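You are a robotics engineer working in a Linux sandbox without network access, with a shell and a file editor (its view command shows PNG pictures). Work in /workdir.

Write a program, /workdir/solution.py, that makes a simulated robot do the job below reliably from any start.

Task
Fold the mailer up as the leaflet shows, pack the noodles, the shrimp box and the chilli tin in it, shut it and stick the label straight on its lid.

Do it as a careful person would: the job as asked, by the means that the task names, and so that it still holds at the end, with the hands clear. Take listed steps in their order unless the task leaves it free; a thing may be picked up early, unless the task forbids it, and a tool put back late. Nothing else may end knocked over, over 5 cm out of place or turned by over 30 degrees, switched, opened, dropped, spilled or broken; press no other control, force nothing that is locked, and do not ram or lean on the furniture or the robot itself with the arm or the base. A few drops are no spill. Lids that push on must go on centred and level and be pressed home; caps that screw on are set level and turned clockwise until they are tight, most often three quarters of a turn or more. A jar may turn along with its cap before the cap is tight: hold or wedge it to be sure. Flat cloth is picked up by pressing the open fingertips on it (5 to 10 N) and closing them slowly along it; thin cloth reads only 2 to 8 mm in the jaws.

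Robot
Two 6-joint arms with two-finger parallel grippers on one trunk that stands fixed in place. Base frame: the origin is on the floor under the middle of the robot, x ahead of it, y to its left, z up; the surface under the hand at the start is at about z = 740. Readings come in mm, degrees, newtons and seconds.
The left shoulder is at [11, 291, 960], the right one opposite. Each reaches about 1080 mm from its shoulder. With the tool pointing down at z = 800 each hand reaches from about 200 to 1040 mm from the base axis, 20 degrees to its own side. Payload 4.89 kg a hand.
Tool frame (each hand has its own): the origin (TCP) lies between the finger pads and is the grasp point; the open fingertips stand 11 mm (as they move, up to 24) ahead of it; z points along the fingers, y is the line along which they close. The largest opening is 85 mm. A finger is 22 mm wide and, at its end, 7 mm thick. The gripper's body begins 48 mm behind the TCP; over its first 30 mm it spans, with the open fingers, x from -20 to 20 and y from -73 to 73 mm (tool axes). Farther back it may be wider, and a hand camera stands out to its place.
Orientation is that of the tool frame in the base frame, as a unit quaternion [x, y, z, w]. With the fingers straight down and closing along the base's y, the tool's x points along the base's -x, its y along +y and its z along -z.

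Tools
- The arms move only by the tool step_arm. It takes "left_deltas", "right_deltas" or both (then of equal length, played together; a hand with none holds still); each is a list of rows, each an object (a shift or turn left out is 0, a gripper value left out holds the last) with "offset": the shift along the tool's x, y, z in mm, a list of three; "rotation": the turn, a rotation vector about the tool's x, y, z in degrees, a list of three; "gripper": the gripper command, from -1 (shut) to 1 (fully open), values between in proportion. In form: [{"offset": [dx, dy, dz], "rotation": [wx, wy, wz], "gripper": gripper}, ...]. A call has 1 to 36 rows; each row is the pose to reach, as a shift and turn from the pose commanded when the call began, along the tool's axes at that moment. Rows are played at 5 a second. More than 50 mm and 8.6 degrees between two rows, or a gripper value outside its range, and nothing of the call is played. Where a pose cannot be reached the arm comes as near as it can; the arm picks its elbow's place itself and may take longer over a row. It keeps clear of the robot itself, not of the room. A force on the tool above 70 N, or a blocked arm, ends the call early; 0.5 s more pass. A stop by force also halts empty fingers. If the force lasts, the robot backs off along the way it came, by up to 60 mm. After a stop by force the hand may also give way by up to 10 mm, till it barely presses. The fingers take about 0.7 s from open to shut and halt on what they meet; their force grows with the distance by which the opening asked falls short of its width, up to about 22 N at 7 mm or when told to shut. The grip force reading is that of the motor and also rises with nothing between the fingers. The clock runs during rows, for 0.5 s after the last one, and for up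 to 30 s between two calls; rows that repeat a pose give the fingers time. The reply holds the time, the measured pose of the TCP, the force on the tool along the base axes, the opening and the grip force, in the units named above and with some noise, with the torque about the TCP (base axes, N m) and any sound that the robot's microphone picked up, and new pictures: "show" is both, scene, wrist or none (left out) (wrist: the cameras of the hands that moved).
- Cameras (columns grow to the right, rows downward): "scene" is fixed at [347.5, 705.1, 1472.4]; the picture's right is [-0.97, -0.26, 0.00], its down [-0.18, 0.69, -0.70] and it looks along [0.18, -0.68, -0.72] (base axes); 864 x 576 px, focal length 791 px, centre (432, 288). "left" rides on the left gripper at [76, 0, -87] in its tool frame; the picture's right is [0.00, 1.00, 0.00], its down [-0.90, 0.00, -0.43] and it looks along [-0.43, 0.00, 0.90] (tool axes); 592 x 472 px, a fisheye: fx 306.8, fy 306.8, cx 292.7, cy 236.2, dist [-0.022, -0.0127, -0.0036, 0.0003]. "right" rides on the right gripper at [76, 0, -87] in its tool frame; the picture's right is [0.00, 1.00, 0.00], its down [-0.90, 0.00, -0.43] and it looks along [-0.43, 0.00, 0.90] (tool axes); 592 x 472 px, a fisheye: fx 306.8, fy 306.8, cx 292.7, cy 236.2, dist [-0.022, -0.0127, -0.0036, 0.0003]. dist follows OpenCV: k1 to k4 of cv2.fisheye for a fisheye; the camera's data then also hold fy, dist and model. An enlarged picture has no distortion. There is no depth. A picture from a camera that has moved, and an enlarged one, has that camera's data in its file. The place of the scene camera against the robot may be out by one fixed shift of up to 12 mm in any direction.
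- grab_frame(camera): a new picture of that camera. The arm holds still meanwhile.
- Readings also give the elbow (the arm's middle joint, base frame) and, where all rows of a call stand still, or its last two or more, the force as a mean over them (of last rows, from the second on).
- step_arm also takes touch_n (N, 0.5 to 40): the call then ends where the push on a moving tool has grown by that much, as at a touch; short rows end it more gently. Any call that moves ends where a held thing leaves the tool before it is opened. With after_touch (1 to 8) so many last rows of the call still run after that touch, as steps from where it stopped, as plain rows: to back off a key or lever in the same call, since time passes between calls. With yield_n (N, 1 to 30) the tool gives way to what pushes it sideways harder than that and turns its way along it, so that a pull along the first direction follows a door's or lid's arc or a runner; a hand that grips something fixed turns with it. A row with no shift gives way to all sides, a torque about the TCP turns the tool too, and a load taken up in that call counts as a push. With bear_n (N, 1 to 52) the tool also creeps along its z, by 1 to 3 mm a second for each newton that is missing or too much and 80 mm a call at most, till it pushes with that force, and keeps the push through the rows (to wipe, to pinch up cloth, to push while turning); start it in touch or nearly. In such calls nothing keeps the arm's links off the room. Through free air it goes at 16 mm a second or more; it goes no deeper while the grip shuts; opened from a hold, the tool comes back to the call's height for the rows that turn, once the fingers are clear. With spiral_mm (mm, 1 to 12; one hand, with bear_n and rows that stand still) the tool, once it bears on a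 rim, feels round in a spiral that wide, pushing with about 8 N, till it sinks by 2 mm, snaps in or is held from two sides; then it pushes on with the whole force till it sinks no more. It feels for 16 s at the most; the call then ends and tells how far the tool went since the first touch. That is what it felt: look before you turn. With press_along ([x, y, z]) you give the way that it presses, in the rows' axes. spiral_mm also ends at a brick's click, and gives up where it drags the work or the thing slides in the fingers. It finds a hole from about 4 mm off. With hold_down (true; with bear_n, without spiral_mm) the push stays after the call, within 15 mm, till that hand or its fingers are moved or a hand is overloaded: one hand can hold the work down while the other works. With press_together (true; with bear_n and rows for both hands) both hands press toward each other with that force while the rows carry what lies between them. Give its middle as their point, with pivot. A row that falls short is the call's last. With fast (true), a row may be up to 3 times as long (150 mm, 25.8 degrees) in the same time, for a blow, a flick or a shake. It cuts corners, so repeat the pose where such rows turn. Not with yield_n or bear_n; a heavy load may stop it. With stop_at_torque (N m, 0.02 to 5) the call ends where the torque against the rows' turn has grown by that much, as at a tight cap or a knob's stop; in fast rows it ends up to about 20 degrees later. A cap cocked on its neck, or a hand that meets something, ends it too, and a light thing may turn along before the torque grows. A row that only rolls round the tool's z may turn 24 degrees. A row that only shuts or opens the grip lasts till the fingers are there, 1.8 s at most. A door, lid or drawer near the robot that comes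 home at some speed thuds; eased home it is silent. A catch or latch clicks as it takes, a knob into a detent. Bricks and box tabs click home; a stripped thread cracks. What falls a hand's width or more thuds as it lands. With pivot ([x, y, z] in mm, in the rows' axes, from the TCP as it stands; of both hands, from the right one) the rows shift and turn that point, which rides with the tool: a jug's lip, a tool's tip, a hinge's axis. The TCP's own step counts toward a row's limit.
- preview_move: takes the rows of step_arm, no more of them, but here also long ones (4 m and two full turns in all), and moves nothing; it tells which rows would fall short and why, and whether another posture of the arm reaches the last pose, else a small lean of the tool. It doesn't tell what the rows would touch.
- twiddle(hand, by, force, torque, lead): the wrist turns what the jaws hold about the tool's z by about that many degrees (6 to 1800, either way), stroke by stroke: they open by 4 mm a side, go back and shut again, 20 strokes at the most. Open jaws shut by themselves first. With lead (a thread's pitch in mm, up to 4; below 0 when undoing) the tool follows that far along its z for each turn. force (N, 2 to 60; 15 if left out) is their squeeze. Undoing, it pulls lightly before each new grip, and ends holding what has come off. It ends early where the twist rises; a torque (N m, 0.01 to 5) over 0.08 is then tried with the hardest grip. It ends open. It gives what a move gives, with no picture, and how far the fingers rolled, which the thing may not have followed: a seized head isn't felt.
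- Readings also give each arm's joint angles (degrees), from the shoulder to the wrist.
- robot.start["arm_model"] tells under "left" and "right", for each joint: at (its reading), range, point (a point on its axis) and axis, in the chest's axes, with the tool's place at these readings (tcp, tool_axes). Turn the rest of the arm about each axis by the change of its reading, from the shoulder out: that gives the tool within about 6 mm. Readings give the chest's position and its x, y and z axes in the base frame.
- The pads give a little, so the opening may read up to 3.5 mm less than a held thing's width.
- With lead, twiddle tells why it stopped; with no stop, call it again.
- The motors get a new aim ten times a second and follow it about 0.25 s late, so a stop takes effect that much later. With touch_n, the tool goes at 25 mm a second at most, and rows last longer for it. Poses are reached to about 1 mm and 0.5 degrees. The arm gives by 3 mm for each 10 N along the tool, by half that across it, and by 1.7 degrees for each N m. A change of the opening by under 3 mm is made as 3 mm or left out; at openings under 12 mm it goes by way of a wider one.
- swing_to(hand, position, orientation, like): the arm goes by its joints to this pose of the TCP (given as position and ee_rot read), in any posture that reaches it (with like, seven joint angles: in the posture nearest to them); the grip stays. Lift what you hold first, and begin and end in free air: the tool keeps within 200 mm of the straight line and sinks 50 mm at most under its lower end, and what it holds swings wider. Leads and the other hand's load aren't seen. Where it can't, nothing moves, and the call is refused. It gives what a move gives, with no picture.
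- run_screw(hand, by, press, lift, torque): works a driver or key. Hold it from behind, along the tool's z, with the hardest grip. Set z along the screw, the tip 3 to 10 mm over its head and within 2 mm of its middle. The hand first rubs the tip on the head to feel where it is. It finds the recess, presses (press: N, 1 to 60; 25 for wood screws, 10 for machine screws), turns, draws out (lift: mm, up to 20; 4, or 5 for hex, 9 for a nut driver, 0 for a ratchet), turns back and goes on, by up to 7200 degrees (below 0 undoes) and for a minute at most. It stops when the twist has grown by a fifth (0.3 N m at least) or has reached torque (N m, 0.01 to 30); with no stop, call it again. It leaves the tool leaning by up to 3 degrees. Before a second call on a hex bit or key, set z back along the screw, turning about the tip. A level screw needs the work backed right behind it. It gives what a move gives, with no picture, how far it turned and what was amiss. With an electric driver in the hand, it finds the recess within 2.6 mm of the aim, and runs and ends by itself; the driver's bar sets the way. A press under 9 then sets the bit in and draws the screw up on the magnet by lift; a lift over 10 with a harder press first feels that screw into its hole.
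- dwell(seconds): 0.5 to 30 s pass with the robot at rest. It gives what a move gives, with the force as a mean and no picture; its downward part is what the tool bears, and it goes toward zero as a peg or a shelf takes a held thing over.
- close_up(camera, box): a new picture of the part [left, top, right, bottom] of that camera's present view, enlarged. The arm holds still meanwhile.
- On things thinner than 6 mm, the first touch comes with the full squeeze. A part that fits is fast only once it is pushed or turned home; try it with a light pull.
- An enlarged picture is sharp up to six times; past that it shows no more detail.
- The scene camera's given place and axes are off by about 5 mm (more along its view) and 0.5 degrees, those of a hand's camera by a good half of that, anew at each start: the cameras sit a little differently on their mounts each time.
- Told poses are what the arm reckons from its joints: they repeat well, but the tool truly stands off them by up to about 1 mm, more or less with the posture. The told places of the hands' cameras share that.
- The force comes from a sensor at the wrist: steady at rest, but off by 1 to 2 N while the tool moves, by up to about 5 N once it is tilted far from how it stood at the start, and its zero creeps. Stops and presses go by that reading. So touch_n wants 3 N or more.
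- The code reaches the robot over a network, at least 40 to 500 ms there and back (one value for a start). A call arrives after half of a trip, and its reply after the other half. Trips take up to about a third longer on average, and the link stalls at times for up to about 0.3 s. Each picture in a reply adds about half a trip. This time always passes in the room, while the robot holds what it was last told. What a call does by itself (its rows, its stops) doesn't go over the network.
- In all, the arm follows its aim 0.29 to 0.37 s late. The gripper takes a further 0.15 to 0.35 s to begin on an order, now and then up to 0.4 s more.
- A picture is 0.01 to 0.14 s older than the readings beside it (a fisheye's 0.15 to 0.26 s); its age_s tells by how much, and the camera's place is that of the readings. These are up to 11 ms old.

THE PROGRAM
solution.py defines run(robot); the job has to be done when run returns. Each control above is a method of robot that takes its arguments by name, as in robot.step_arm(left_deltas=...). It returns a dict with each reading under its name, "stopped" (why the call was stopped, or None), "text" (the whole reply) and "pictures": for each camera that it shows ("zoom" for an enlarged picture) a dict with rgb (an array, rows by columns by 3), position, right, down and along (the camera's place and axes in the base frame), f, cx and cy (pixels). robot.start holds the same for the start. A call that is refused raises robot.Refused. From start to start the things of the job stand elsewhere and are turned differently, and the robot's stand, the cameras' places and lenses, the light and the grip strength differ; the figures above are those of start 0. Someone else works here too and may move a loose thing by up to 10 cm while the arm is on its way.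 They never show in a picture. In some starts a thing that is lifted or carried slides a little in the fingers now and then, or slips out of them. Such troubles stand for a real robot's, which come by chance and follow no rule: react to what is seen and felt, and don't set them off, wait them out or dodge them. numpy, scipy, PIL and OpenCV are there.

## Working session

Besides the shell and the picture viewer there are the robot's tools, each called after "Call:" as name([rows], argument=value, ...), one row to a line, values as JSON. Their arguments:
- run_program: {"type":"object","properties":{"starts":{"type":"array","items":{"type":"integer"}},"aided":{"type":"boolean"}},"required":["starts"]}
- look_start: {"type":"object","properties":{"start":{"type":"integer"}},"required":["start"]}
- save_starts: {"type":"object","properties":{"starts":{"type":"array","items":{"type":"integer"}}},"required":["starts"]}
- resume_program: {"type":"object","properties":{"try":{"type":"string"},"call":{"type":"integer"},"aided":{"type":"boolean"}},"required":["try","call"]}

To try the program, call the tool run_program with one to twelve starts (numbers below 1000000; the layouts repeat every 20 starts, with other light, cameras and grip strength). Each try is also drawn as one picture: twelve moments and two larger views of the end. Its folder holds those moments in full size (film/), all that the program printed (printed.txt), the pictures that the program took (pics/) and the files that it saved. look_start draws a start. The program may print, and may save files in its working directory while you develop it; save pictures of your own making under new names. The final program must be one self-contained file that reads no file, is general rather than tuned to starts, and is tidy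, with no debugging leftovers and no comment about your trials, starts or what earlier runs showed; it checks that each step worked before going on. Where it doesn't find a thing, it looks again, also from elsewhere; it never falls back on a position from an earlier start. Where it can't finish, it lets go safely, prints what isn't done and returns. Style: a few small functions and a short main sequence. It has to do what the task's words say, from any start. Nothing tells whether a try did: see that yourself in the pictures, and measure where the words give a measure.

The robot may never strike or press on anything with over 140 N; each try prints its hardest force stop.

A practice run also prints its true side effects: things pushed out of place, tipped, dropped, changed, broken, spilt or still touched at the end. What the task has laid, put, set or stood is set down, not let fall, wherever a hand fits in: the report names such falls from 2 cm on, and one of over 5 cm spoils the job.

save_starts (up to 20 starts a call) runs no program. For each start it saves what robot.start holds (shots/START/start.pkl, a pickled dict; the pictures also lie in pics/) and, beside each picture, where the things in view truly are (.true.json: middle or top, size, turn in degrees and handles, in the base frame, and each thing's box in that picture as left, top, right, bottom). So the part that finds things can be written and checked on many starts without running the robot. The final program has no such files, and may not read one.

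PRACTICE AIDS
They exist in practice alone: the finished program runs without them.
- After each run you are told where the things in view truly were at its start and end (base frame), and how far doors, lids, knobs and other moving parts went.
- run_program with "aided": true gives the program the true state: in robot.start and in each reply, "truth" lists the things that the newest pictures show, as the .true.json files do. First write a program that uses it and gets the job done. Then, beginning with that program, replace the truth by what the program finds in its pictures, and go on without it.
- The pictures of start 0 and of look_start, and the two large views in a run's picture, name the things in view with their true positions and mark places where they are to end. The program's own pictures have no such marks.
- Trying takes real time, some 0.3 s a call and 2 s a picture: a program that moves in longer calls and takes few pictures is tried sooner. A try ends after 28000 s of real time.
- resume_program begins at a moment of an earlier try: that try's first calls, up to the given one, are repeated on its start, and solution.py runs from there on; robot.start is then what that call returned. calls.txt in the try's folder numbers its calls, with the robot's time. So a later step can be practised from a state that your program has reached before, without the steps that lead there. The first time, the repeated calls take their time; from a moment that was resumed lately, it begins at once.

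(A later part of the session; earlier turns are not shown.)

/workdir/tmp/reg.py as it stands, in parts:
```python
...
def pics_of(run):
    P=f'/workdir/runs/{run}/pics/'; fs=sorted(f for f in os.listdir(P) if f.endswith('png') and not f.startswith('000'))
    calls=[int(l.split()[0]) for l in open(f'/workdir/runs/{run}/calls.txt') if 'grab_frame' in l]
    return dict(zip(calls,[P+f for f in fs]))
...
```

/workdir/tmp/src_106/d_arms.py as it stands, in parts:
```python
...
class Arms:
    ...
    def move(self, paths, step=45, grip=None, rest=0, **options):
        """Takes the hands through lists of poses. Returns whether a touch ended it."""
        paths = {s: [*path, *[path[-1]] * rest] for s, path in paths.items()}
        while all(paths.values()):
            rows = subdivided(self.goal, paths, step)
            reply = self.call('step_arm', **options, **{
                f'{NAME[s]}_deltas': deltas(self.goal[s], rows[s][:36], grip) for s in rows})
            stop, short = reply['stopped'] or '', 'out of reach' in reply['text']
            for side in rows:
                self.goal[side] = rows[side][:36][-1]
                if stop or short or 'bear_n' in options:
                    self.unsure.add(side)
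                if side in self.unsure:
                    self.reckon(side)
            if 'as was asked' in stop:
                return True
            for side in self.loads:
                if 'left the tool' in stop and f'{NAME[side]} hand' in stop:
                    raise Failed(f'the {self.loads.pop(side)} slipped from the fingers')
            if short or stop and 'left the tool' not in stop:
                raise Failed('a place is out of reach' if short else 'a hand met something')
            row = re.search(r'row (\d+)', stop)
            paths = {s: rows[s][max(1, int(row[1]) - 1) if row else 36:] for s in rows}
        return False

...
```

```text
truly, at the start (base frame, mm): mailer middle [508.0, 64.0, 741.0], turned -127.0 degrees; noodles middle [591.0, -301.0, 758.0], turned -89.0 degrees; mailer inside top [511.0, 61.0, 743.0], turned -127.0 degrees; shrimp box middle [503.0, -295.0, 758.0], turned -94.0 degrees; chilli tin middle [415.0, -299.0, 758.0], turned -91.0 degrees; label middle [571.0, 423.0, 815.0], turned -106.0 degrees; mailer left inner wall middle [635.0, 236.0, 741.0], turned to 0.0 degrees (shut 90.0, open 0.0); label feeder middle [607.0, 413.0, 777.0], turned -106.0 degrees; mailer left wall top middle [612.0, 204.0, 741.0], turned to 0.0 degrees (shut 90.0, open 0.0); mailer left outer wall middle [588.0, 172.0, 741.0], turned to 0.0 degrees (shut 90.0, open 0.0); mailer left front ear middle [503.0, 220.0, 741.0], turned to -0.0 degrees (shut 90.0, open 0.0); mailer left back ear middle [658.0, 105.0, 741.0], turned to 0.0 degrees (shut 90.0, open 0.0); goods board middle [503.0, -300.0, 745.0], turned -91.0 degrees; mailer left lid wing middle [732.0, 40.0, 741.0], turned to 0.0 degrees (shut 90.0, open 0.0); mailer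 front wall middle [429.0, 122.0, 741.0], turned to 0.0 degrees (shut 90.0, open 0.0); mailer right lid wing middle [596.0, -144.0, 741.0], turned to 0.0 degrees (shut 90.0, open 0.0)
truly, at the end (base frame, mm): label middle [501.0, 42.0, 814.0], turned -90.0 degrees; mailer right wall top middle [501.0, -32.0, 814.0], turned to 93.0 degrees (shut 90.0, open 0.0); mailer left wall top middle [500.0, 158.0, 814.0], turned to 93.3 degrees (shut 90.0, open 0.0); mailer right lid wing middle [503.0, -22.0, 785.0], turned to 94.3 degrees (shut 90.0, open 0.0); mailer left lid wing middle [502.0, 148.0, 785.0], turned to 94.8 degrees (shut 90.0, open 0.0); mailer right outer wall middle [501.0, -36.0, 778.0], turned to 89.6 degrees (shut 90.0, open 0.0); mailer right inner wall middle [501.0, -28.0, 778.0], turned to 86.4 degrees (shut 90.0, open 0.0); mailer left outer wall middle [500.0, 161.0, 778.0], turned to 89.6 degrees (shut 90.0, open 0.0); mailer left inner wall middle [500.0, 154.0, 778.0], turned to 86.2 degrees (shut 90.0, open 0.0); mailer lid middle [501.0, 63.0, 812.0], turned to 91.5 degrees (shut 90.0, open 0.0); mailer front wall middle [439.0, 63.0, 778.0], turned to 89.4 degrees (shut 90.0, open 0.0); mailer back wall middle [562.0, 63.0, 778.0], turned to 90.7 degrees (shut 90.0, open 0.0); label feeder middle [607.0, 413.0, 777.0], turned -106.0 degrees; goods board middle [503.0, -300.0, 745.0], turned -91.0 degrees
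truly, parts that move: mailer left inner wall turns from 90 (shut) to 0 (open) degrees: 0 at the start, 0 to 109.7 on the way, 86.2 at the end; mailer left wall top turns from 90 (shut) to 0 (open) degrees: 0 at the start, 0 to 98.2 on the way, 93.3 at the end; mailer left outer wall turns from 90 (shut) to 0 (open) degrees: 0 at the start, 0 to 90.3 on the way, 89.6 at the end; mailer left front ear turns from 90 (shut) to 0 (open) degrees: -0 at the start, -69.7 to 167.8 on the way, 89.6 at the end; mailer left back ear turns from 90 (shut) to 0 (open) degrees: 0 at the start, -50.4 to 170.5 on the way, 89.6 at the end; mailer left lid wing turns from 90 (shut) to 0 (open) degrees: 0 at the start, -1 to 172 on the way, 94.8 at the end; mailer front wall turns from 90 (shut) to 0 (open) degrees: 0 at the start, 0 to 158.8 on the way, 89.4 at the end; mailer right lid wing turns from 90 (shut) to 0 (open) degrees: 0 at the start, 0 to 172 on the way, 94.3 at the end
347 smooth_label() end call 347 t 847.7

start 127: the program ran to its end; ended at 1012 s after 431 calls; force stops 0; side effects: none; picture: runs/109_start127/film.png
truly, at the start (base frame, mm): mailer middle [502.0, 59.0, 741.0], turned -68.0 degrees; noodles middle [682.0, -314.0, 758.0], turned -79.0 degrees; mailer inside top [506.0, 60.0, 743.0], turned -68.0 degrees; shrimp box middle [594.0, -323.0, 758.0], turned -84.0 degrees; chilli tin middle [508.0, -342.0, 758.0], turned -81.0 degrees; label middle [619.0, 395.0, 815.0], turned -96.0 degrees; goods board middle [595.0, -328.0, 745.0], turned -81.0 degrees; mailer left back ear middle [547.0, 209.0, 741.0], turned to 0.0 degrees (shut 90.0, open 0.0); mailer left outer wall middle [453.0, 185.0, 741.0], turned to 0.0 degrees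 (shut 90.0, open 0.0); mailer back wall middle [594.0, 95.0, 741.0], turned to -0.0 degrees (shut 90.0, open 0.0); mailer left wall top middle [438.0, 222.0, 741.0], turned to 0.0 degrees (shut 90.0, open 0.0); mailer left lid wing middle [641.0, 237.0, 741.0], turned to 0.0 degrees (shut 90.0, open 0.0); mailer left inner wall middle [424.0, 258.0, 741.0], turned to 0.0 degrees (shut 90.0, open 0.0); mailer right inner wall middle [581.0, -140.0, 741.0], turned to 0.0 degrees (shut 90.0, open 0.0); mailer lid middle [683.0, 130.0, 741.0], turned to -0.0 degrees (shut 90.0, open 0.0); mailer left front ear middle [367.0, 138.0, 741.0], turned to -0.0 degrees (shut 90.0, open 0.0)
truly, at the end (base frame, mm): label middle [528.0, 25.0, 814.0], turned -90.0 degrees; mailer right wall top middle [526.0, -48.0, 814.0], turned to 92.7 degrees (shut 90.0, open 0.0); mailer left wall top middle [526.0, 142.0, 814.0], turned to 93.3 degrees (shut 90.0, open 0.0); mailer right lid wing middle [528.0, -38.0, 785.0], turned to 94.0 degrees (shut 90.0, open 0.0); mailer left lid wing middle [528.0, 132.0, 785.0], turned to 94.9 degrees (shut 90.0, open 0.0); mailer right outer wall middle [526.0, -52.0, 778.0], turned to 89.6 degrees (shut 90.0, open 0.0); mailer left outer wall middle [526.0, 145.0, 778.0], turned to 89.6 degrees (shut 90.0, open 0.0); mailer right inner wall middle [526.0, -44.0, 778.0], turned to 86.7 degrees (shut 90.0, open 0.0); mailer lid middle [527.0, 47.0, 812.0], turned to 91.5 degrees (shut 90.0, open 0.0); mailer back wall middle [587.0, 47.0, 778.0], turned to 90.7 degrees (shut 90.0, open 0.0); mailer front wall middle [464.0, 47.0, 778.0], turned to 89.4 degrees (shut 90.0, open 0.0); label feeder middle [656.0, 391.0, 777.0], turned -96.0 degrees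; goods board middle [594.0, -328.0, 745.0], turned -81.0 degrees
truly, parts that move: mailer left back ear turns from 90 (shut) to 0 (open) degrees: 0 at the start, -45.5 to 172 on the way, 89.6 at the end; mailer left outer wall turns from 90 (shut) to 0 (open) degrees: 0 at the start, 0 to 90.4 on the way, 89.6 at the end; mailer back wall turns from 90 (shut) to 0 (open) degrees: -0 at the start, -0 to 153 on the way, 90.7 at the end; mailer left wall top turns from 90 (shut) to 0 (open) degrees: 0 at the start, 0 to 98.4 on the way, 93.3 at the end; mailer left lid wing turns from 90 (shut) to 0 (open) degrees: 0 at the start, 0 to 172 on the way, 94.9 at the end; mailer left inner wall turns from 90 (shut) to 0 (open) degrees: 0 at the start, 0 to 105.5 on the way, 86.1 at the end; mailer right inner wall turns from 90 (shut) to 0 (open) degrees: 0 at the start, 0 to 109.5 on the way, 86.7 at the end; mailer lid turns from 90 (shut) to 0 (open) degrees: -0 at the start, -11.5 to 91.5 on the way, 91.5 at the end
212 pack('shrimp box',) Trouble: the shrimp box slipped from the fingers.
244 pack('shrimp box',) Trouble: the fingers have missed the shrimp box.
290 pack('chilli tin',) Trouble: the chilli tin slipped from the fingers.
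431 smooth_label() end call 431 t 1009.1

start 131: the program ran to its end; ended at 725 s after 341 calls; force stops 0; side effects: none; picture: runs/109_start131/film.png
truly, at the start (base frame, mm): mailer middle [585.0, 96.0, 741.0], turned -91.0 degrees; noodles middle [747.0, -294.0, 758.0], turned -85.0 degrees; mailer inside top [589.0, 96.0, 743.0], turned -91.0 degrees; shrimp box middle [659.0, -294.0, 758.0], turned -90.0 degrees; chilli tin middle [572.0, -304.0, 758.0], turned -87.0 degrees; label middle [664.0, 494.0, 815.0], turned -110.0 degrees; mailer left inner wall middle [588.0, 310.0, 741.0], turned to 0.0 degrees (shut 90.0, open 0.0); mailer left wall top middle [588.0, 271.0, 741.0], turned to 0.0 degrees (shut 90.0, open 0.0); mailer left back ear middle [684.0, 217.0, 741.0], turned to 0.0 degrees (shut 90.0, open 0.0); mailer left outer wall middle [587.0, 231.0, 741.0], turned to 0.0 degrees (shut 90.0, open 0.0); label feeder middle [699.0, 481.0, 777.0], turned -110.0 degrees; goods board middle [659.0, -299.0, 745.0], turned -87.0 degrees; mailer left lid wing middle [781.0, 207.0, 741.0], turned to 0.0 degrees (shut 90.0, open 0.0); mailer left front ear middle [490.0, 220.0, 741.0], turned to 0.0 degrees (shut 90.0, open 0.0); mailer back wall middle [683.0, 94.0, 741.0], turned to -0.0 degrees (shut 90.0, open 0.0); mailer lid middle [779.0, 92.0, 741.0], turned to -0.0 degrees (shut 90.0, open 0.0)
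truly, at the end (base frame, mm): label middle [627.0, 84.0, 814.0], turned -89.0 degrees; mailer right wall top middle [627.0, 9.0, 814.0], turned to 93.1 degrees (shut 90.0, open 0.0); mailer left wall top middle [625.0, 199.0, 814.0], turned to 93.4 degrees (shut 90.0, open 0.0); mailer right lid wing middle [628.0, 19.0, 785.0], turned to 93.7 degrees (shut 90.0, open 0.0); mailer left lid wing middle [627.0, 189.0, 785.0], turned to 93.9 degrees (shut 90.0, open 0.0); mailer right outer wall middle [627.0, 6.0, 778.0], turned to 89.6 degrees (shut 90.0, open 0.0); mailer left outer wall middle [625.0, 203.0, 778.0], turned to 89.6 degrees (shut 90.0, open 0.0); mailer right inner wall middle [627.0, 13.0, 778.0], turned to 86.4 degrees (shut 90.0, open 0.0); mailer left inner wall middle [625.0, 195.0, 778.0], turned to 86.1 degrees (shut 90.0, open 0.0); mailer lid middle [627.0, 104.0, 812.0], turned to 91.5 degrees (shut 90.0, open 0.0); mailer front wall middle [564.0, 104.0, 778.0], turned to 89.4 degrees (shut 90.0, open 0.0); mailer back wall middle [687.0, 105.0, 778.0], turned to 90.7 degrees (shut 90.0, open 0.0); label feeder middle [699.0, 481.0, 777.0], turned -110.0 degrees; goods board middle [659.0, -299.0, 745.0], turned -87.0 degrees
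truly, parts that move: mailer left inner wall turns from 90 (shut) to 0 (open) degrees: 0 at the start, 0 to 110 on the way, 86.1 at the end; mailer left wall top turns from 90 (shut) to 0 (open) degrees: 0 at the start, 0 to 98.3 on the way, 93.4 at the end; mailer left back ear turns from 90 (shut) to 0 (open) degrees: 0 at the start, -40.4 to 172 on the way, 89.6 at the end; mailer left outer wall turns from 90 (shut) to 0 (open) degrees: 0 at the start, 0 to 90.3 on the way, 89.6 at the end; mailer left lid wing turns from 90 (shut) to 0 (open) degrees: 0 at the start, -1.5 to 172 on the way, 93.9 at the end; mailer left front ear turns from 90 (shut) to 0 (open) degrees: 0 at the start, -68.6 to 164.9 on the way, 89.6 at the end; mailer back wall turns from 90 (shut) to 0 (open) degrees: -0 at the start, -0 to 151.6 on the way, 90.7 at the end; mailer lid turns from 90 (shut) to 0 (open) degrees: -0 at the start, -12.2 to 91.5 on the way, 91.5 at the end
341 smooth_label() end call 341 t 724.6

start 132: the program ran to its end; ended at 749 s after 335 calls; force stops 0; side effects: none; picture: runs/109_start132/film.png
truly, at the start (base frame, mm): mailer middle [568.0, 31.0, 741.0], turned -65.0 degrees; noodles middle [752.0, -365.0, 758.0], turned -97.0 degrees; mailer inside top [572.0, 33.0, 743.0], turned -65.0 degrees; shrimp box middle [666.0, -346.0, 758.0], turned -102.0 degrees; chilli tin middle [579.0, -336.0, 758.0], turned -99.0 degrees; label middle [636.0, 401.0, 815.0], turned -71.0 degrees; goods board middle [665.0, -350.0, 745.0], turned -99.0 degrees; mailer right inner wall middle [657.0, -163.0, 741.0], turned to 0.0 degrees (shut 90.0, open 0.0); mailer right front ear middle [531.0, -121.0, 741.0], turned to -0.0 degrees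 (shut 90.0, open 0.0); mailer right wall top middle [641.0, -128.0, 741.0], turned to 0.0 degrees (shut 90.0, open 0.0); mailer right outer wall middle [624.0, -92.0, 741.0], turned to 0.0 degrees (shut 90.0, open 0.0); mailer left back ear middle [604.0, 183.0, 741.0], turned to 0.0 degrees (shut 90.0, open 0.0); mailer back wall middle [657.0, 72.0, 741.0], turned to -0.0 degrees (shut 90.0, open 0.0); mailer left outer wall middle [511.0, 154.0, 741.0], turned to 0.0 degrees (shut 90.0, open 0.0); mailer right back ear middle [707.0, -40.0, 741.0], turned to 0.0 degrees (shut 90.0, open 0.0); mailer left wall top middle [495.0, 190.0, 741.0], turned to 0.0 degrees (shut 90.0, open 0.0)
truly, at the end (base frame, mm): label middle [574.0, 24.0, 814.0], turned -89.0 degrees; mailer left wall top middle [571.0, 142.0, 814.0], turned to 93.6 degrees (shut 90.0, open 0.0); mailer right wall top middle [575.0, -49.0, 814.0], turned to 93.1 degrees (shut 90.0, open 0.0); mailer left lid wing middle [573.0, 132.0, 785.0], turned to 93.8 degrees (shut 90.0, open 0.0); mailer right lid wing middle [576.0, -37.0, 785.0], turned to 96.3 degrees (shut 90.0, open 0.0); mailer left outer wall middle [571.0, 145.0, 778.0], turned to 89.6 degrees (shut 90.0, open 0.0); mailer right outer wall middle [575.0, -52.0, 778.0], turned to 89.6 degrees (shut 90.0, open 0.0); mailer right inner wall middle [574.0, -45.0, 778.0], turned to 86.3 degrees (shut 90.0, open 0.0); mailer lid middle [573.0, 46.0, 812.0], turned to 91.5 degrees (shut 90.0, open 0.0); mailer back wall middle [634.0, 48.0, 778.0], turned to 90.7 degrees (shut 90.0, open 0.0); mailer front wall middle [511.0, 45.0, 778.0], turned to 89.4 degrees (shut 90.0, open 0.0); label feeder middle [671.0, 413.0, 777.0], turned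 -71.0 degrees; goods board middle [665.0, -351.0, 745.0], turned -99.0 degrees
truly, parts that move: mailer right inner wall turns from 90 (shut) to 0 (open) degrees: 0 at the start, 0 to 110.9 on the way, 86.3 at the end; mailer right front ear turns from 90 (shut) to 0 (open) degrees: -0 at the start, -69.5 to 166.3 on the way, 89.6 at the end; mailer right wall top turns from 90 (shut) to 0 (open) degrees: 0 at the start, -0.2 to 99.5 on the way, 93.1 at the end; mailer right outer wall turns from 90 (shut) to 0 (open) degrees: 0 at the start, 0 to 90.3 on the way, 89.6 at the end; mailer left back ear turns from 90 (shut) to 0 (open) degrees: 0 at the start, -47.6 to 169 on the way, 89.6 at the end; mailer back wall turns from 90 (shut) to 0 (open) degrees: -0 at the start, -0 to 153.6 on the way, 90.7 at the end; mailer left outer wall turns from 90 (shut) to 0 (open) degrees: 0 at the start, 0 to 90.3 on the way, 89.6 at the end; mailer right back ear turns from 90 (shut) to 0 (open) degrees: 0 at the start, -47.6 to 162.6 on the way, 89.6 at the end
335 smooth_label() end call 335 t 747.3

start 133: the program ran to its end; ended at 991 s after 413 calls; force stops 2, the hardest at 125 N; side effects: none; picture: runs/109_start133/film.png
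truly, at the start (base frame, mm): mailer middle [614.0, -86.0, 741.0], turned -103.0 degrees; noodles middle [747.0, -368.0, 758.0], turned -65.0 degrees; mailer inside top [618.0, -86.0, 743.0], turned -103.0 degrees; shrimp box middle [664.0, -398.0, 758.0], turned -70.0 degrees; chilli tin middle [586.0, -438.0, 758.0], turned -67.0 degrees; label middle [725.0, 303.0, 815.0], turned -94.0 degrees; mailer left outer wall middle [645.0, 46.0, 741.0], turned to 0.0 degrees (shut 90.0, open 0.0); mailer left wall top middle [654.0, 85.0, 741.0], turned to 0.0 degrees (shut 90.0, open 0.0); mailer left inner wall middle [663.0, 123.0, 741.0], turned to 0.0 degrees (shut 90.0, open 0.0); mailer left front ear middle [548.0, 56.0, 741.0], turned to -0.0 degrees (shut 90.0, open 0.0); goods board middle [666.0, -403.0, 745.0], turned -67.0 degrees; mailer left back ear middle [736.0, 11.0, 741.0], turned to 0.0 degrees (shut 90.0, open 0.0); mailer front wall middle [519.0, -63.0, 741.0], turned to 0.0 degrees (shut 90.0, open 0.0); mailer back wall middle [709.0, -108.0, 741.0], turned to -0.0 degrees (shut 90.0, open 0.0); mailer left lid wing middle [829.0, -19.0, 741.0], turned to 0.0 degrees (shut 90.0, open 0.0); mailer right inner wall middle [564.0, -294.0, 741.0], turned to 0.0 degrees (shut 90.0, open 0.0)
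truly, at the end (base frame, mm): label middle [546.0, -67.0, 814.0], turned -89.0 degrees; mailer left wall top middle [544.0, 51.0, 814.0], turned to 93.2 degrees (shut 90.0, open 0.0); mailer right wall top middle [548.0, -139.0, 814.0], turned to 93.1 degrees (shut 90.0, open 0.0); mailer left lid wing middle [546.0, 41.0, 785.0], turned to 94.4 degrees (shut 90.0, open 0.0); mailer right lid wing middle [550.0, -129.0, 785.0], turned to 94.6 degrees (shut 90.0, open 0.0); mailer left outer wall middle [544.0, 54.0, 778.0], turned to 89.6 degrees (shut 90.0, open 0.0); mailer right outer wall middle [548.0, -143.0, 778.0], turned to 89.6 degrees (shut 90.0, open 0.0); mailer left inner wall middle [544.0, 47.0, 778.0], turned to 86.2 degrees (shut 90.0, open 0.0); mailer right inner wall middle [548.0, -136.0, 778.0], turned to 86.4 degrees (shut 90.0, open 0.0); mailer lid middle [547.0, -44.0, 812.0], turned to 91.5 degrees (shut 90.0, open 0.0); mailer back wall middle [607.0, -43.0, 778.0], turned to 90.7 degrees (shut 90.0, open 0.0); mailer front wall middle [484.0, -45.0, 778.0], turned to 89.4 degrees (shut 90.0, open 0.0); mailer tuck flap middle [488.0, -45.0, 777.0], turned to 88.1 degrees (shut 90.0, open 0.0); goods board middle [666.0, -403.0, 745.0], turned -67.0 degrees; label feeder middle [761.0, 300.0, 777.0], turned -93.0 degrees
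truly, parts that move: mailer left outer wall turns from 90 (shut) to 0 (open) degrees: 0 at the start, 0 to 90.4 on the way, 89.6 at the end; mailer left wall top turns from 90 (shut) to 0 (open) degrees: 0 at the start, 0 to 98.5 on the way, 93.2 at the end; mailer left inner wall turns from 90 (shut) to 0 (open) degrees: 0 at the start, 0 to 110.2 on the way, 86.2 at the end; mailer left front ear turns from 90 (shut) to 0 (open) degrees: -0 at the start, -68.5 to 164.7 on the way, 89.6 at the end; mailer left back ear turns from 90 (shut) to 0 (open) degrees: 0 at the start, -46.7 to 172 on the way, 89.6 at the end; mailer front wall turns from 90 (shut) to 0 (open) degrees: 0 at the start, 0 to 158.4 on the way, 89.4 at the end; mailer back wall turns from 90 (shut) to 0 (open) degrees: -0 at the start, -0 to 153.4 on the way, 90.7 at the end; mailer left lid wing turns from 90 (shut) to 0 (open) degrees: 0 at the start, -1.3 to 172 on the way, 94.4 at the end
64 fold_back(np.int64(529),) Trouble: a hand met something.
98 fold_back(np.int64(529),) Trouble: a hand met something.
413 smooth_label() end call 413 t 989.4

start 136: the program ran to its end; ended at 788 s after 370 calls; force stops 0; side effects: none; picture: runs/109_start136/film.png
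truly, at the start (base frame, mm): mailer middle [559.0, 68.0, 741.0], turned -120.0 degrees; noodles middle [642.0, -281.0, 758.0], turned -88.0 degrees; mailer inside top [562.0, 66.0, 743.0], turned -120.0 degrees; shrimp box middle [554.0, -276.0, 758.0], turned -93.0 degrees; chilli tin middle [466.0, -280.0, 758.0], turned -90.0 degrees; label middle [574.0, 434.0, 815.0], turned -97.0 degrees; goods board middle [554.0, -281.0, 745.0], turned -90.0 degrees; mailer left front ear middle [536.0, 223.0, 741.0], turned to -0.0 degrees (shut 90.0, open 0.0); mailer front wall middle [474.0, 117.0, 741.0], turned to 0.0 degrees (shut 90.0, open 0.0); mailer left outer wall middle [626.0, 185.0, 741.0], turned to 0.0 degrees (shut 90.0, open 0.0); mailer left wall top middle [646.0, 220.0, 741.0], turned to 0.0 degrees (shut 90.0, open 0.0); mailer right inner wall middle [452.0, -118.0, 741.0], turned to 0.0 degrees (shut 90.0, open 0.0); mailer left inner wall middle [666.0, 254.0, 741.0], turned to 0.0 degrees (shut 90.0, open 0.0); mailer right back ear middle [582.0, -86.0, 741.0], turned to 0.0 degrees (shut 90.0, open 0.0); mailer right lid wing middle [671.0, -128.0, 741.0], turned to 0.0 degrees (shut 90.0, open 0.0); mailer right wall top middle [472.0, -83.0, 741.0], turned to 0.0 degrees (shut 90.0, open 0.0)
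truly, at the end (base frame, mm): label middle [524.0, 63.0, 814.0], turned -90.0 degrees; mailer right wall top middle [525.0, -10.0, 814.0], turned to 93.0 degrees (shut 90.0, open 0.0); mailer left wall top middle [522.0, 180.0, 814.0], turned to 93.3 degrees (shut 90.0, open 0.0); mailer right lid wing middle [526.0, 0.0, 785.0], turned to 94.0 degrees (shut 90.0, open 0.0); mailer left lid wing middle [524.0, 170.0, 785.0], turned to 94.0 degrees (shut 90.0, open 0.0); mailer right outer wall middle [525.0, -14.0, 778.0], turned to 89.6 degrees (shut 90.0, open 0.0); mailer left outer wall middle [522.0, 183.0, 778.0], turned to 89.6 degrees (shut 90.0, open 0.0); mailer right inner wall middle [525.0, -7.0, 778.0], turned to 86.4 degrees (shut 90.0, open 0.0); mailer left inner wall middle [522.0, 176.0, 778.0], turned to 86.1 degrees (shut 90.0, open 0.0); mailer lid middle [524.0, 85.0, 812.0], turned to 91.5 degrees (shut 90.0, open 0.0); mailer front wall middle [462.0, 84.0, 778.0], turned to 89.4 degrees (shut 90.0, open 0.0); mailer back wall middle [585.0, 85.0, 778.0], turned to 90.7 degrees (shut 90.0, open 0.0); label feeder middle [611.0, 429.0, 777.0], turned -97.0 degrees; goods board middle [554.0, -281.0, 745.0], turned -90.0 degrees
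truly, parts that move: mailer left front ear turns from 90 (shut) to 0 (open) degrees: -0 at the start, -71 to 167.4 on the way, 89.6 at the end; mailer front wall turns from 90 (shut) to 0 (open) degrees: 0 at the start, 0 to 159.2 on the way, 89.4 at the end; mailer left outer wall turns from 90 (shut) to 0 (open) degrees: 0 at the start, 0 to 90.4 on the way, 89.6 at the end; mailer left wall top turns from 90 (shut) to 0 (open) degrees: 0 at the start, 0 to 98.7 on the way, 93.3 at the end; mailer right inner wall turns from 90 (shut) to 0 (open) degrees: 0 at the start, 0 to 109.9 on the way, 86.4 at the end; mailer left inner wall turns from 90 (shut) to 0 (open) degrees: 0 at the start, 0 to 110.2 on the way, 86.1 at the end; mailer right back ear turns from 90 (shut) to 0 (open) degrees: 0 at the start, -48.2 to 162.5 on the way, 89.6 at the end; mailer right lid wing turns from 90 (shut) to 0 (open) degrees: 0 at the start, 0 to 172 on the way, 94 at the end
3 survey() Trouble: the mailer is not seen in the shape that it should have.
157 fold_side(1,) Trouble: something is in the way beside the left wall.
370 smooth_label() end call 370 t 787.2

start 137: the program ran to its end; ended at 880 s after 339 calls; force stops 0; side effects: none; picture: runs/109_start137/film.png
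truly, at the start (base frame, mm): mailer middle [415.0, 64.0, 741.0], turned -91.0 degrees; noodles middle [382.0, -327.0, 758.0], turned 88.0 degrees; mailer inside top [419.0, 64.0, 743.0], turned -91.0 degrees; shrimp box middle [470.0, -339.0, 758.0], turned 83.0 degrees; chilli tin middle [558.0, -340.0, 758.0], turned 86.0 degrees; label middle [458.0, 400.0, 815.0], turned -91.0 degrees; goods board middle [470.0, -334.0, 745.0], turned 86.0 degrees; mailer left back ear middle [514.0, 185.0, 741.0], turned to 0.0 degrees (shut 90.0, open 0.0); mailer left lid wing middle [611.0, 176.0, 741.0], turned to 0.0 degrees (shut 90.0, open 0.0); mailer left outer wall middle [417.0, 199.0, 741.0], turned to 0.0 degrees (shut 90.0, open 0.0); mailer left wall top middle [418.0, 239.0, 741.0], turned to 0.0 degrees (shut 90.0, open 0.0); mailer right inner wall middle [412.0, -150.0, 741.0], turned to 0.0 degrees (shut 90.0, open 0.0); mailer back wall middle [513.0, 63.0, 741.0], turned to -0.0 degrees (shut 90.0, open 0.0); mailer left inner wall middle [418.0, 278.0, 741.0], turned to 0.0 degrees (shut 90.0, open 0.0); label feeder middle [495.0, 399.0, 777.0], turned -91.0 degrees; mailer lid middle [610.0, 61.0, 741.0], turned to -0.0 degrees (shut 90.0, open 0.0)
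truly, at the end (base frame, mm): mailer middle [500.0, 50.0, 741.0], turned -89.0 degrees; label middle [502.0, 29.0, 814.0], turned -89.0 degrees; mailer right wall top middle [502.0, -46.0, 814.0], turned to 92.9 degrees (shut 90.0, open 0.0); mailer left wall top middle [499.0, 145.0, 814.0], turned to 93.5 degrees (shut 90.0, open 0.0); mailer right lid wing middle [503.0, -35.0, 785.0], turned to 95.0 degrees (shut 90.0, open 0.0); mailer left lid wing middle [501.0, 134.0, 785.0], turned to 95.1 degrees (shut 90.0, open 0.0); mailer right outer wall middle [502.0, -49.0, 778.0], turned to 89.6 degrees (shut 90.0, open 0.0); mailer left outer wall middle [499.0, 148.0, 778.0], turned to 89.6 degrees (shut 90.0, open 0.0); mailer left inner wall middle [499.0, 141.0, 778.0], turned to 86.0 degrees (shut 90.0, open 0.0); mailer lid middle [501.0, 50.0, 812.0], turned to 91.5 degrees (shut 90.0, open 0.0); mailer back wall middle [561.0, 51.0, 778.0], turned to 90.7 degrees (shut 90.0, open 0.0); mailer front wall middle [438.0, 49.0, 778.0], turned to 89.4 degrees (shut 90.0, open 0.0); label feeder middle [495.0, 399.0, 777.0], turned -91.0 degrees; goods board middle [470.0, -334.0, 745.0], turned 86.0 degrees
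truly, parts that move: mailer left back ear turns from 90 (shut) to 0 (open) degrees: 0 at the start, -44.6 to 172 on the way, 89.6 at the end; mailer left lid wing turns from 90 (shut) to 0 (open) degrees: 0 at the start, 0 to 172 on the way, 95.1 at the end; mailer left outer wall turns from 90 (shut) to 0 (open) degrees: 0 at the start, 0 to 90.4 on the way, 89.6 at the end; mailer left wall top turns from 90 (shut) to 0 (open) degrees: 0 at the start, -0.6 to 98.5 on the way, 93.5 at the end; mailer right inner wall turns from 90 (shut) to 0 (open) degrees: 0 at the start, 0 to 109.9 on the way, 86.5 at the end; mailer back wall turns from 90 (shut) to 0 (open) degrees: -0 at the start, -0 to 152.7 on the way, 90.7 at the end; mailer left inner wall turns from 90 (shut) to 0 (open) degrees: 0 at the start, -0.6 to 99.6 on the way, 86 at the end; mailer lid turns from 90 (shut) to 0 (open) degrees: -0 at the start, -11.1 to 91.5 on the way, 91.5 at the end
339 smooth_label() end call 339 t 877.1

start 138: the program ran to its end; ended at 794 s after 365 calls; force stops 0; side effects: none; picture: runs/109_start138/film.png
truly, at the start (base frame, mm): mailer middle [462.0, 116.0, 741.0], turned -114.0 degrees; noodles middle [560.0, -267.0, 758.0], turned -64.0 degrees; mailer inside top [466.0, 114.0, 743.0], turned -114.0 degrees; shrimp box middle [477.0, -298.0, 758.0], turned -69.0 degrees; chilli tin middle [399.0, -338.0, 758.0], turned -66.0 degrees; label middle [481.0, 462.0, 815.0], turned -68.0 degrees; mailer left outer wall middle [516.0, 240.0, 741.0], turned to 0.0 degrees (shut 90.0, open 0.0); mailer left back ear middle [600.0, 189.0, 741.0], turned to 0.0 degrees (shut 90.0, open 0.0); mailer left wall top middle [532.0, 276.0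, 741.0], turned to 0.0 degrees (shut 90.0, open 0.0); mailer left inner wall middle [548.0, 312.0, 741.0], turned to 0.0 degrees (shut 90.0, open 0.0); mailer left front ear middle [423.0, 267.0, 741.0], turned to -0.0 degrees (shut 90.0, open 0.0); mailer back wall middle [552.0, 77.0, 741.0], turned to -0.0 degrees (shut 90.0, open 0.0); mailer front wall middle [373.0, 155.0, 741.0], turned to 0.0 degrees (shut 90.0, open 0.0); mailer left lid wing middle [686.0, 143.0, 741.0], turned to 0.0 degrees (shut 90.0, open 0.0); goods board middle [479.0, -302.0, 745.0], turned -66.0 degrees; mailer right lid wing middle [595.0, -67.0, 741.0], turned to 0.0 degrees (shut 90.0, open 0.0)
truly, at the end (base frame, mm): label middle [503.0, 89.0, 814.0], turned -90.0 degrees; mailer right wall top middle [502.0, 15.0, 814.0], turned to 93.1 degrees (shut 90.0, open 0.0); mailer left wall top middle [500.0, 206.0, 814.0], turned to 93.3 degrees (shut 90.0, open 0.0); mailer right lid wing middle [503.0, 25.0, 785.0], turned to 93.8 degrees (shut 90.0, open 0.0); mailer left lid wing middle [502.0, 196.0, 785.0], turned to 93.8 degrees (shut 90.0, open 0.0); mailer right outer wall middle [502.0, 12.0, 778.0], turned to 89.6 degrees (shut 90.0, open 0.0); mailer right inner wall middle [501.0, 19.0, 778.0], turned to 86.4 degrees (shut 90.0, open 0.0); mailer left outer wall middle [500.0, 209.0, 778.0], turned to 89.6 degrees (shut 90.0, open 0.0); mailer lid middle [501.0, 111.0, 812.0], turned to 91.5 degrees (shut 90.0, open 0.0); mailer left inner wall middle [500.0, 202.0, 778.0], turned to 86.1 degrees (shut 90.0, open 0.0); mailer back wall middle [562.0, 111.0, 778.0], turned to 90.7 degrees (shut 90.0, open 0.0); mailer front wall middle [439.0, 110.0, 778.0], turned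 to 89.4 degrees (shut 90.0, open 0.0); label feeder middle [515.0, 476.0, 777.0], turned -68.0 degrees; goods board middle [479.0, -302.0, 745.0], turned -66.0 degrees
truly, parts that move: mailer left outer wall turns from 90 (shut) to 0 (open) degrees: 0 at the start, 0 to 90.3 on the way, 89.6 at the end; mailer left back ear turns from 90 (shut) to 0 (open) degrees: 0 at the start, -49.8 to 172 on the way, 89.6 at the end; mailer left wall top turns from 90 (shut) to 0 (open) degrees: 0 at the start, 0 to 98.5 on the way, 93.3 at the end; mailer left inner wall turns from 90 (shut) to 0 (open) degrees: 0 at the start, 0 to 109.7 on the way, 86.1 at the end; mailer left front ear turns from 90 (shut) to 0 (open) degrees: -0 at the start, -70.6 to 167 on the way, 89.6 at the end; mailer back wall turns from 90 (shut) to 0 (open) degrees: -0 at the start, -0 to 154.2 on the way, 90.7 at the end; mailer front wall turns from 90 (shut) to 0 (open) degrees: 0 at the start, 0 to 159.1 on the way, 89.4 at the end; mailer left lid wing turns from 90 (shut) to 0 (open) degrees: 0 at the start, -1.1 to 172 on the way, 93.8 at the end
211 pack('shrimp box',) Trouble: there is nothing under the fingers.
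365 smooth_label() end call 365 t 793.8

start 139: the program ran to its end; ended at 720 s after 342 calls; force stops 0; side effects: none; picture: runs/109_start139/film.png
truly, at the start (base frame, mm): mailer middle [529.0, 116.0, 741.0], turned -87.0 degrees; noodles middle [700.0, -257.0, 758.0], turned -72.0 degrees; mailer inside top [533.0, 117.0, 743.0], turned -87.0 degrees; shrimp box middle [614.0, -277.0, 758.0], turned -77.0 degrees; chilli tin middle [531.0, -306.0, 758.0], turned -74.0 degrees; label middle [615.0, 493.0, 815.0], turned -111.0 degrees; goods board middle [616.0, -282.0, 745.0], turned -74.0 degrees; mailer left outer wall middle [522.0, 251.0, 741.0], turned to 0.0 degrees (shut 90.0, open 0.0); mailer left wall top middle [521.0, 291.0, 741.0], turned to 0.0 degrees (shut 90.0, open 0.0); mailer left back ear middle [620.0, 244.0, 741.0], turned to 0.0 degrees (shut 90.0, open 0.0); mailer left front ear middle [427.0, 234.0, 741.0], turned to -0.0 degrees (shut 90.0, open 0.0); mailer back wall middle [627.0, 121.0, 741.0], turned to -0.0 degrees (shut 90.0, open 0.0); mailer front wall middle [431.0, 112.0, 741.0], turned to 0.0 degrees (shut 90.0, open 0.0); mailer left inner wall middle [519.0, 330.0, 741.0], turned to 0.0 degrees (shut 90.0, open 0.0); mailer left lid wing middle [718.0, 240.0, 741.0], turned to 0.0 degrees (shut 90.0, open 0.0); mailer lid middle [723.0, 126.0, 741.0], turned to 0.0 degrees (shut 90.0, open 0.0)
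truly, at the end (base frame, mm): label middle [523.0, 96.0, 814.0], turned -90.0 degrees; mailer left wall top middle [523.0, 212.0, 814.0], turned to 93.3 degrees (shut 90.0, open 0.0); mailer right wall top middle [523.0, 21.0, 814.0], turned to 92.9 degrees (shut 90.0, open 0.0); mailer left lid wing middle [524.0, 202.0, 785.0], turned to 93.8 degrees (shut 90.0, open 0.0); mailer right lid wing middle [524.0, 31.0, 785.0], turned to 93.8 degrees (shut 90.0, open 0.0); mailer left outer wall middle [523.0, 215.0, 778.0], turned to 89.6 degrees (shut 90.0, open 0.0); mailer right outer wall middle [523.0, 18.0, 778.0], turned to 89.6 degrees (shut 90.0, open 0.0); mailer left inner wall middle [523.0, 208.0, 778.0], turned to 86.2 degrees (shut 90.0, open 0.0); mailer right inner wall middle [523.0, 25.0, 778.0], turned to 86.5 degrees (shut 90.0, open 0.0); mailer lid middle [523.0, 116.0, 812.0], turned to 91.5 degrees (shut 90.0, open 0.0); mailer back wall middle [584.0, 117.0, 778.0], turned to 90.7 degrees (shut 90.0, open 0.0); mailer front wall middle [461.0, 116.0, 778.0], turned to 89.4 degrees (shut 90.0, open 0.0); label feeder middle [649.0, 480.0, 777.0], turned -111.0 degrees; goods board middle [616.0, -282.0, 745.0], turned -74.0 degrees
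truly, parts that move: mailer left outer wall turns from 90 (shut) to 0 (open) degrees: 0 at the start, 0 to 90.3 on the way, 89.6 at the end; mailer left wall top turns from 90 (shut) to 0 (open) degrees: 0 at the start, 0 to 98.1 on the way, 93.3 at the end; mailer left back ear turns from 90 (shut) to 0 (open) degrees: 0 at the start, -46.2 to 172 on the way, 89.6 at the end; mailer left front ear turns from 90 (shut) to 0 (open) degrees: -0 at the start, -68.7 to 164.3 on the way, 89.6 at the end; mailer back wall turns from 90 (shut) to 0 (open) degrees: -0 at the start, -0 to 153.3 on the way, 90.7 at the end; mailer front wall turns from 90 (shut) to 0 (open) degrees: 0 at the start, 0 to 158.5 on the way, 89.4 at the end; mailer left inner wall turns from 90 (shut) to 0 (open) degrees: 0 at the start, 0 to 109.8 on the way, 86.2 at the end; mailer left lid wing turns from 90 (shut) to 0 (open) degrees: 0 at the start, -0.2 to 172 on the way, 93.8 at the end
342 smooth_label() end call 342 t 718.8
```

```bash
cd /workdir; cp -r src tmp/src_109; sed -n '/== fold_back/,/== fold_side/p' runs/109_start133/log.txt | cut -c1-220; sed -n '48,135p' runs/109_start133/calls.txt | tr '\n' ';' | sed 's/step_arm/s/g; s/grab_frame/G/g'; ls runs/109_start133/film; ls runs/109_start133/pics | grep png | head -50 | tr '\n' ' '
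```

```text
== fold_back [529] call 39 t 98.3
  see 41 [523.    0.3  -0. ] err  mf 0.003/1 0.2s
  see 57 [527.   -0.1  -0.4] err  mf 0.000/1 0.6s tip=14/? BW=14/? FW=83/?
  see 59 [527.3  -0.4  -0.3] err  mf 0.000/1 0.2s
  see 63 [527.2   0.1  -0.3] err  mf 0.000/1 0.2s BW=13/?
    stop 64 stopped in row 33 (left hand): the force on the tool passed its limit at 125 N (the readings are fro
Trouble: a hand met something.
  see 73 [528.2   0.2  -0.4] err  mf 0.007/1 0.6s
  see 75 [528.4   0.5  -0.4] err  mf 0.011/1 0.3s
  see 91 [529.2  -0.2  -0.7] err  mf 0.000/1 0.5s tip=18/? BW=19/? FW=83/?
  see 93 [529.3  -0.4  -0.7] err  mf 0.000/1 0.2s
  see 97 [529.5   0.   -0.7] err  mf 0.000/1 0.2s BW=17/?
    stop 98 stopped in row 33 (left hand): the force on the tool passed its limit at 96 N (the readings are from
Trouble: a hand met something.
  see 107 [531.2   0.5  -0.8] err  mf 0.016/5 4.4s
  see 109 [531.2   0.6  -0.7] err  mf 0.025/5 2.2s
  see 125 [525.4   0.4  -0.7] err  mf 0.000/1 0.5s tip=18/? BW=18/? FW=75/?
  see 127 [525.3   0.5  -0.7] err  mf 0.000/1 0.2s
  see 131 [525.6   0.7  -0.7] err  mf 0.000/1 0.2s BW=17/?
  see 138 [526.9   0.3  -1.4] err  mf 0.000/1 0.8s tip=1/? BW=39/? flap=1/?
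  see 140 [527.2   0.8  -1.3] err  mf 0.000/1 0.3s
  see 144 [527.3   0.6  -1.2] err  mf 0.000/1 0.3s BW=38/?
  see 155 [525.2   0.5  -1.1] err  mf 0.005/1 0.9s BW=87/? FW=76/? LBE=-21/? RBE=-21/?
== fold_side [ -1.  529.    0.2] call 155 t 393.5
48 122.9 s s;49 124.7 s s;50 126.2 s s;51 128.4 s s;52 130.0 s s;53 131.9 s s;54 133.3 s s;55 136.9 s s;56 137.2 s G;57 137.7 s G;58 144.2 s s;59 144.5 s G;60 146.2 s s;61 148.7 s s;62 151.5 s s;63 151.8 s G;64 159.8 s s;65 161.8 s s;66 163.2 s s;67 165.1 s s;68 166.7 s s;69 168.1 s s;70 170.2 s s;71 176.6 s s;72 176.9 s G;73 177.4 s G;74 182.3 s s;75 182.6 s G;76 184.4 s s;77 186.8 s s;78 189.6 s s;79 193.2 s s;80 194.8 s s;81 197.1 s s;82 200.7 s s;83 202.5 s s;84 204.0 s s;85 206.2 s s;86 207.8 s s;87 210.0 s s;88 211.4 s s;89 215.0 s s;90 215.3 s G;91 215.8 s G;92 222.2 s s;93 222.5 s G;94 224.2 s s;95 226.8 s s;96 229.5 s s;97 229.8 s G;98 237.9 s s;99 240.0 s s;100 241.4 s s;101 243.4 s s;102 244.9 s s;103 246.3 s s;104 248.5 s s;105 254.9 s s;106 255.2 s G;107 255.7 s G;108 264.3 s s;109 264.7 s G;110 268.4 s s;111 270.9 s s;112 273.7 s s;113 277.3 s s;114 278.9 s s;115 281.2 s s;116 284.8 s s;117 286.6 s s;118 288.1 s s;119 290.3 s s;120 291.9 s s;121 293.9 s s;122 295.2 s s;123 298.8 s s;124 299.1 s G;125 299.6 s G;126 306.2 s s;127 306.5 s G;128 308.2 s s;129 310.8 s s;130 313.6 s s;131 313.9 s G;132 321.8 s s;133 323.4 s s;134 328.1 s s;135 331.8 s s;00_0s.png
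01_42s.png
02_81s.png
03_126s.png
04_182s.png
05_255s.png
06_323s.png
07_451s.png
08_623s.png
09_771s.png
10_902s.png
11_991s.png
000_left.png 000_right.png 000_scene.png 002_left.png 003_right.png 006_left.png 007_right.png 010_right.png 014_left.png 015_right.png 027_left.png 028_right.png 030_left.png 031_right.png 036_right.png 052_left.png 053_right.png 056_right.png 075_left.png 076_right.png 079_left.png 083_left.png 095_left.png 096_right.png 099_right.png 117_left.png 118_right.png 120_left.png 125_left.png 136_left.png 137_right.png 139_right.png 156_left.png 157_right.png 160_left.png 164_left.png 172_left.png 173_right.png 175_left.png 179_left.png 191_left.png 192_right.png 194_right.png 200_right.png 241_left.png 242_right.png 244_left.png 249_left.png 287_left.png 288_right.png 
```

```bash
cd /workdir && for d in runs/109_*; do echo "$d: $(grep -E "mf 0\.0(1[5-9]|[2-9])|misfit" $d/log.txt | wc -l) high; $(grep -oE "mf [0-9.]+" $d/log.txt | sort | tail -1)"; done; for s in 125 137; do echo $s; grep -E "==|mf 0\.0(1[5-9]|[2-9])|misfit" runs/109_start$s/log.txt | cut -c1-160; done
```

```text
runs/109_start122: 0 high; mf 0.004
runs/109_start123: 0 high; mf 0.011
runs/109_start124: 0 high; mf 0.011
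runs/109_start125: 0 high; mf 0.009
runs/109_start127: 0 high; mf 0.004
runs/109_start131: 0 high; mf 0.009
runs/109_start132: 0 high; mf 0.012
runs/109_start133: 2 high; mf 0.025
runs/109_start136: 0 high; mf 0.013
runs/109_start137: 4 high; mf 0.031
runs/109_start138: 3 high; mf 0.028
runs/109_start139: 0 high; mf 0.012
125
== survey () call 0 t 0.0
== fold_front [333  77] call 7 t 16.9
== fold_back [470] call 40 t 99.6
== fold_side [ -1 470  77] call 88 t 236.9
== fold_side [  1.  470.  -52.7] call 133 t 348.5
== place_tray [500.   64.7] call 185 t 471.7
== pack ['noodles' '3'] call 195 t 491.2
== pack ['shrimp box' '20'] call 215 t 542.4
== pack ['chilli tin' '36'] call 228 t 575.9
== fold_wing [-1] call 241 t 608.5
== fold_wing [1] call 251 t 632.0
== crease_flap () call 268 t 671.9
== shut_lid () call 284 t 707.3
== put_label () call 292 t 729.9
== smooth_label () call 324 t 811.2
137
== survey () call 0 t 0.0
== fold_front [282  44] call 7 t 15.6
== fold_back [470] call 37 t 89.8
  see 61 [469.6  42.8   0.3] err  mf 0.026/15 6.3s BW=12/?
  see 68 [469.5  42.6   0.1] err  mf 0.016/15 20.4s tip=-0/? BW=37/? flap=2/?
  see 70 [470.   42.6   0.3] err  mf 0.031/5 3.1s
  see 74 [469.8  42.8   0.3] err  mf 0.030/15 7.7s BW=38/?
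== fold_side [ -1 470  44] call 85 t 267.6
== fold_side [  1.  470.  -52.6] call 131 t 383.6
== place_tray [500.   48.2] call 174 t 489.2
== pack ['noodles' '3'] call 184 t 508.6
== pack ['shrimp box' '20'] call 204 t 560.8
== pack ['chilli tin' '36'] call 217 t 594.8
== fold_wing [-1] call 230 t 628.2
== fold_wing [1] call 240 t 652.5
== crease_flap () call 257 t 692.1
== shut_lid () call 273 t 729.6
== put_label () call 281 t 752.9
== smooth_label () call 316 t 839.4
```

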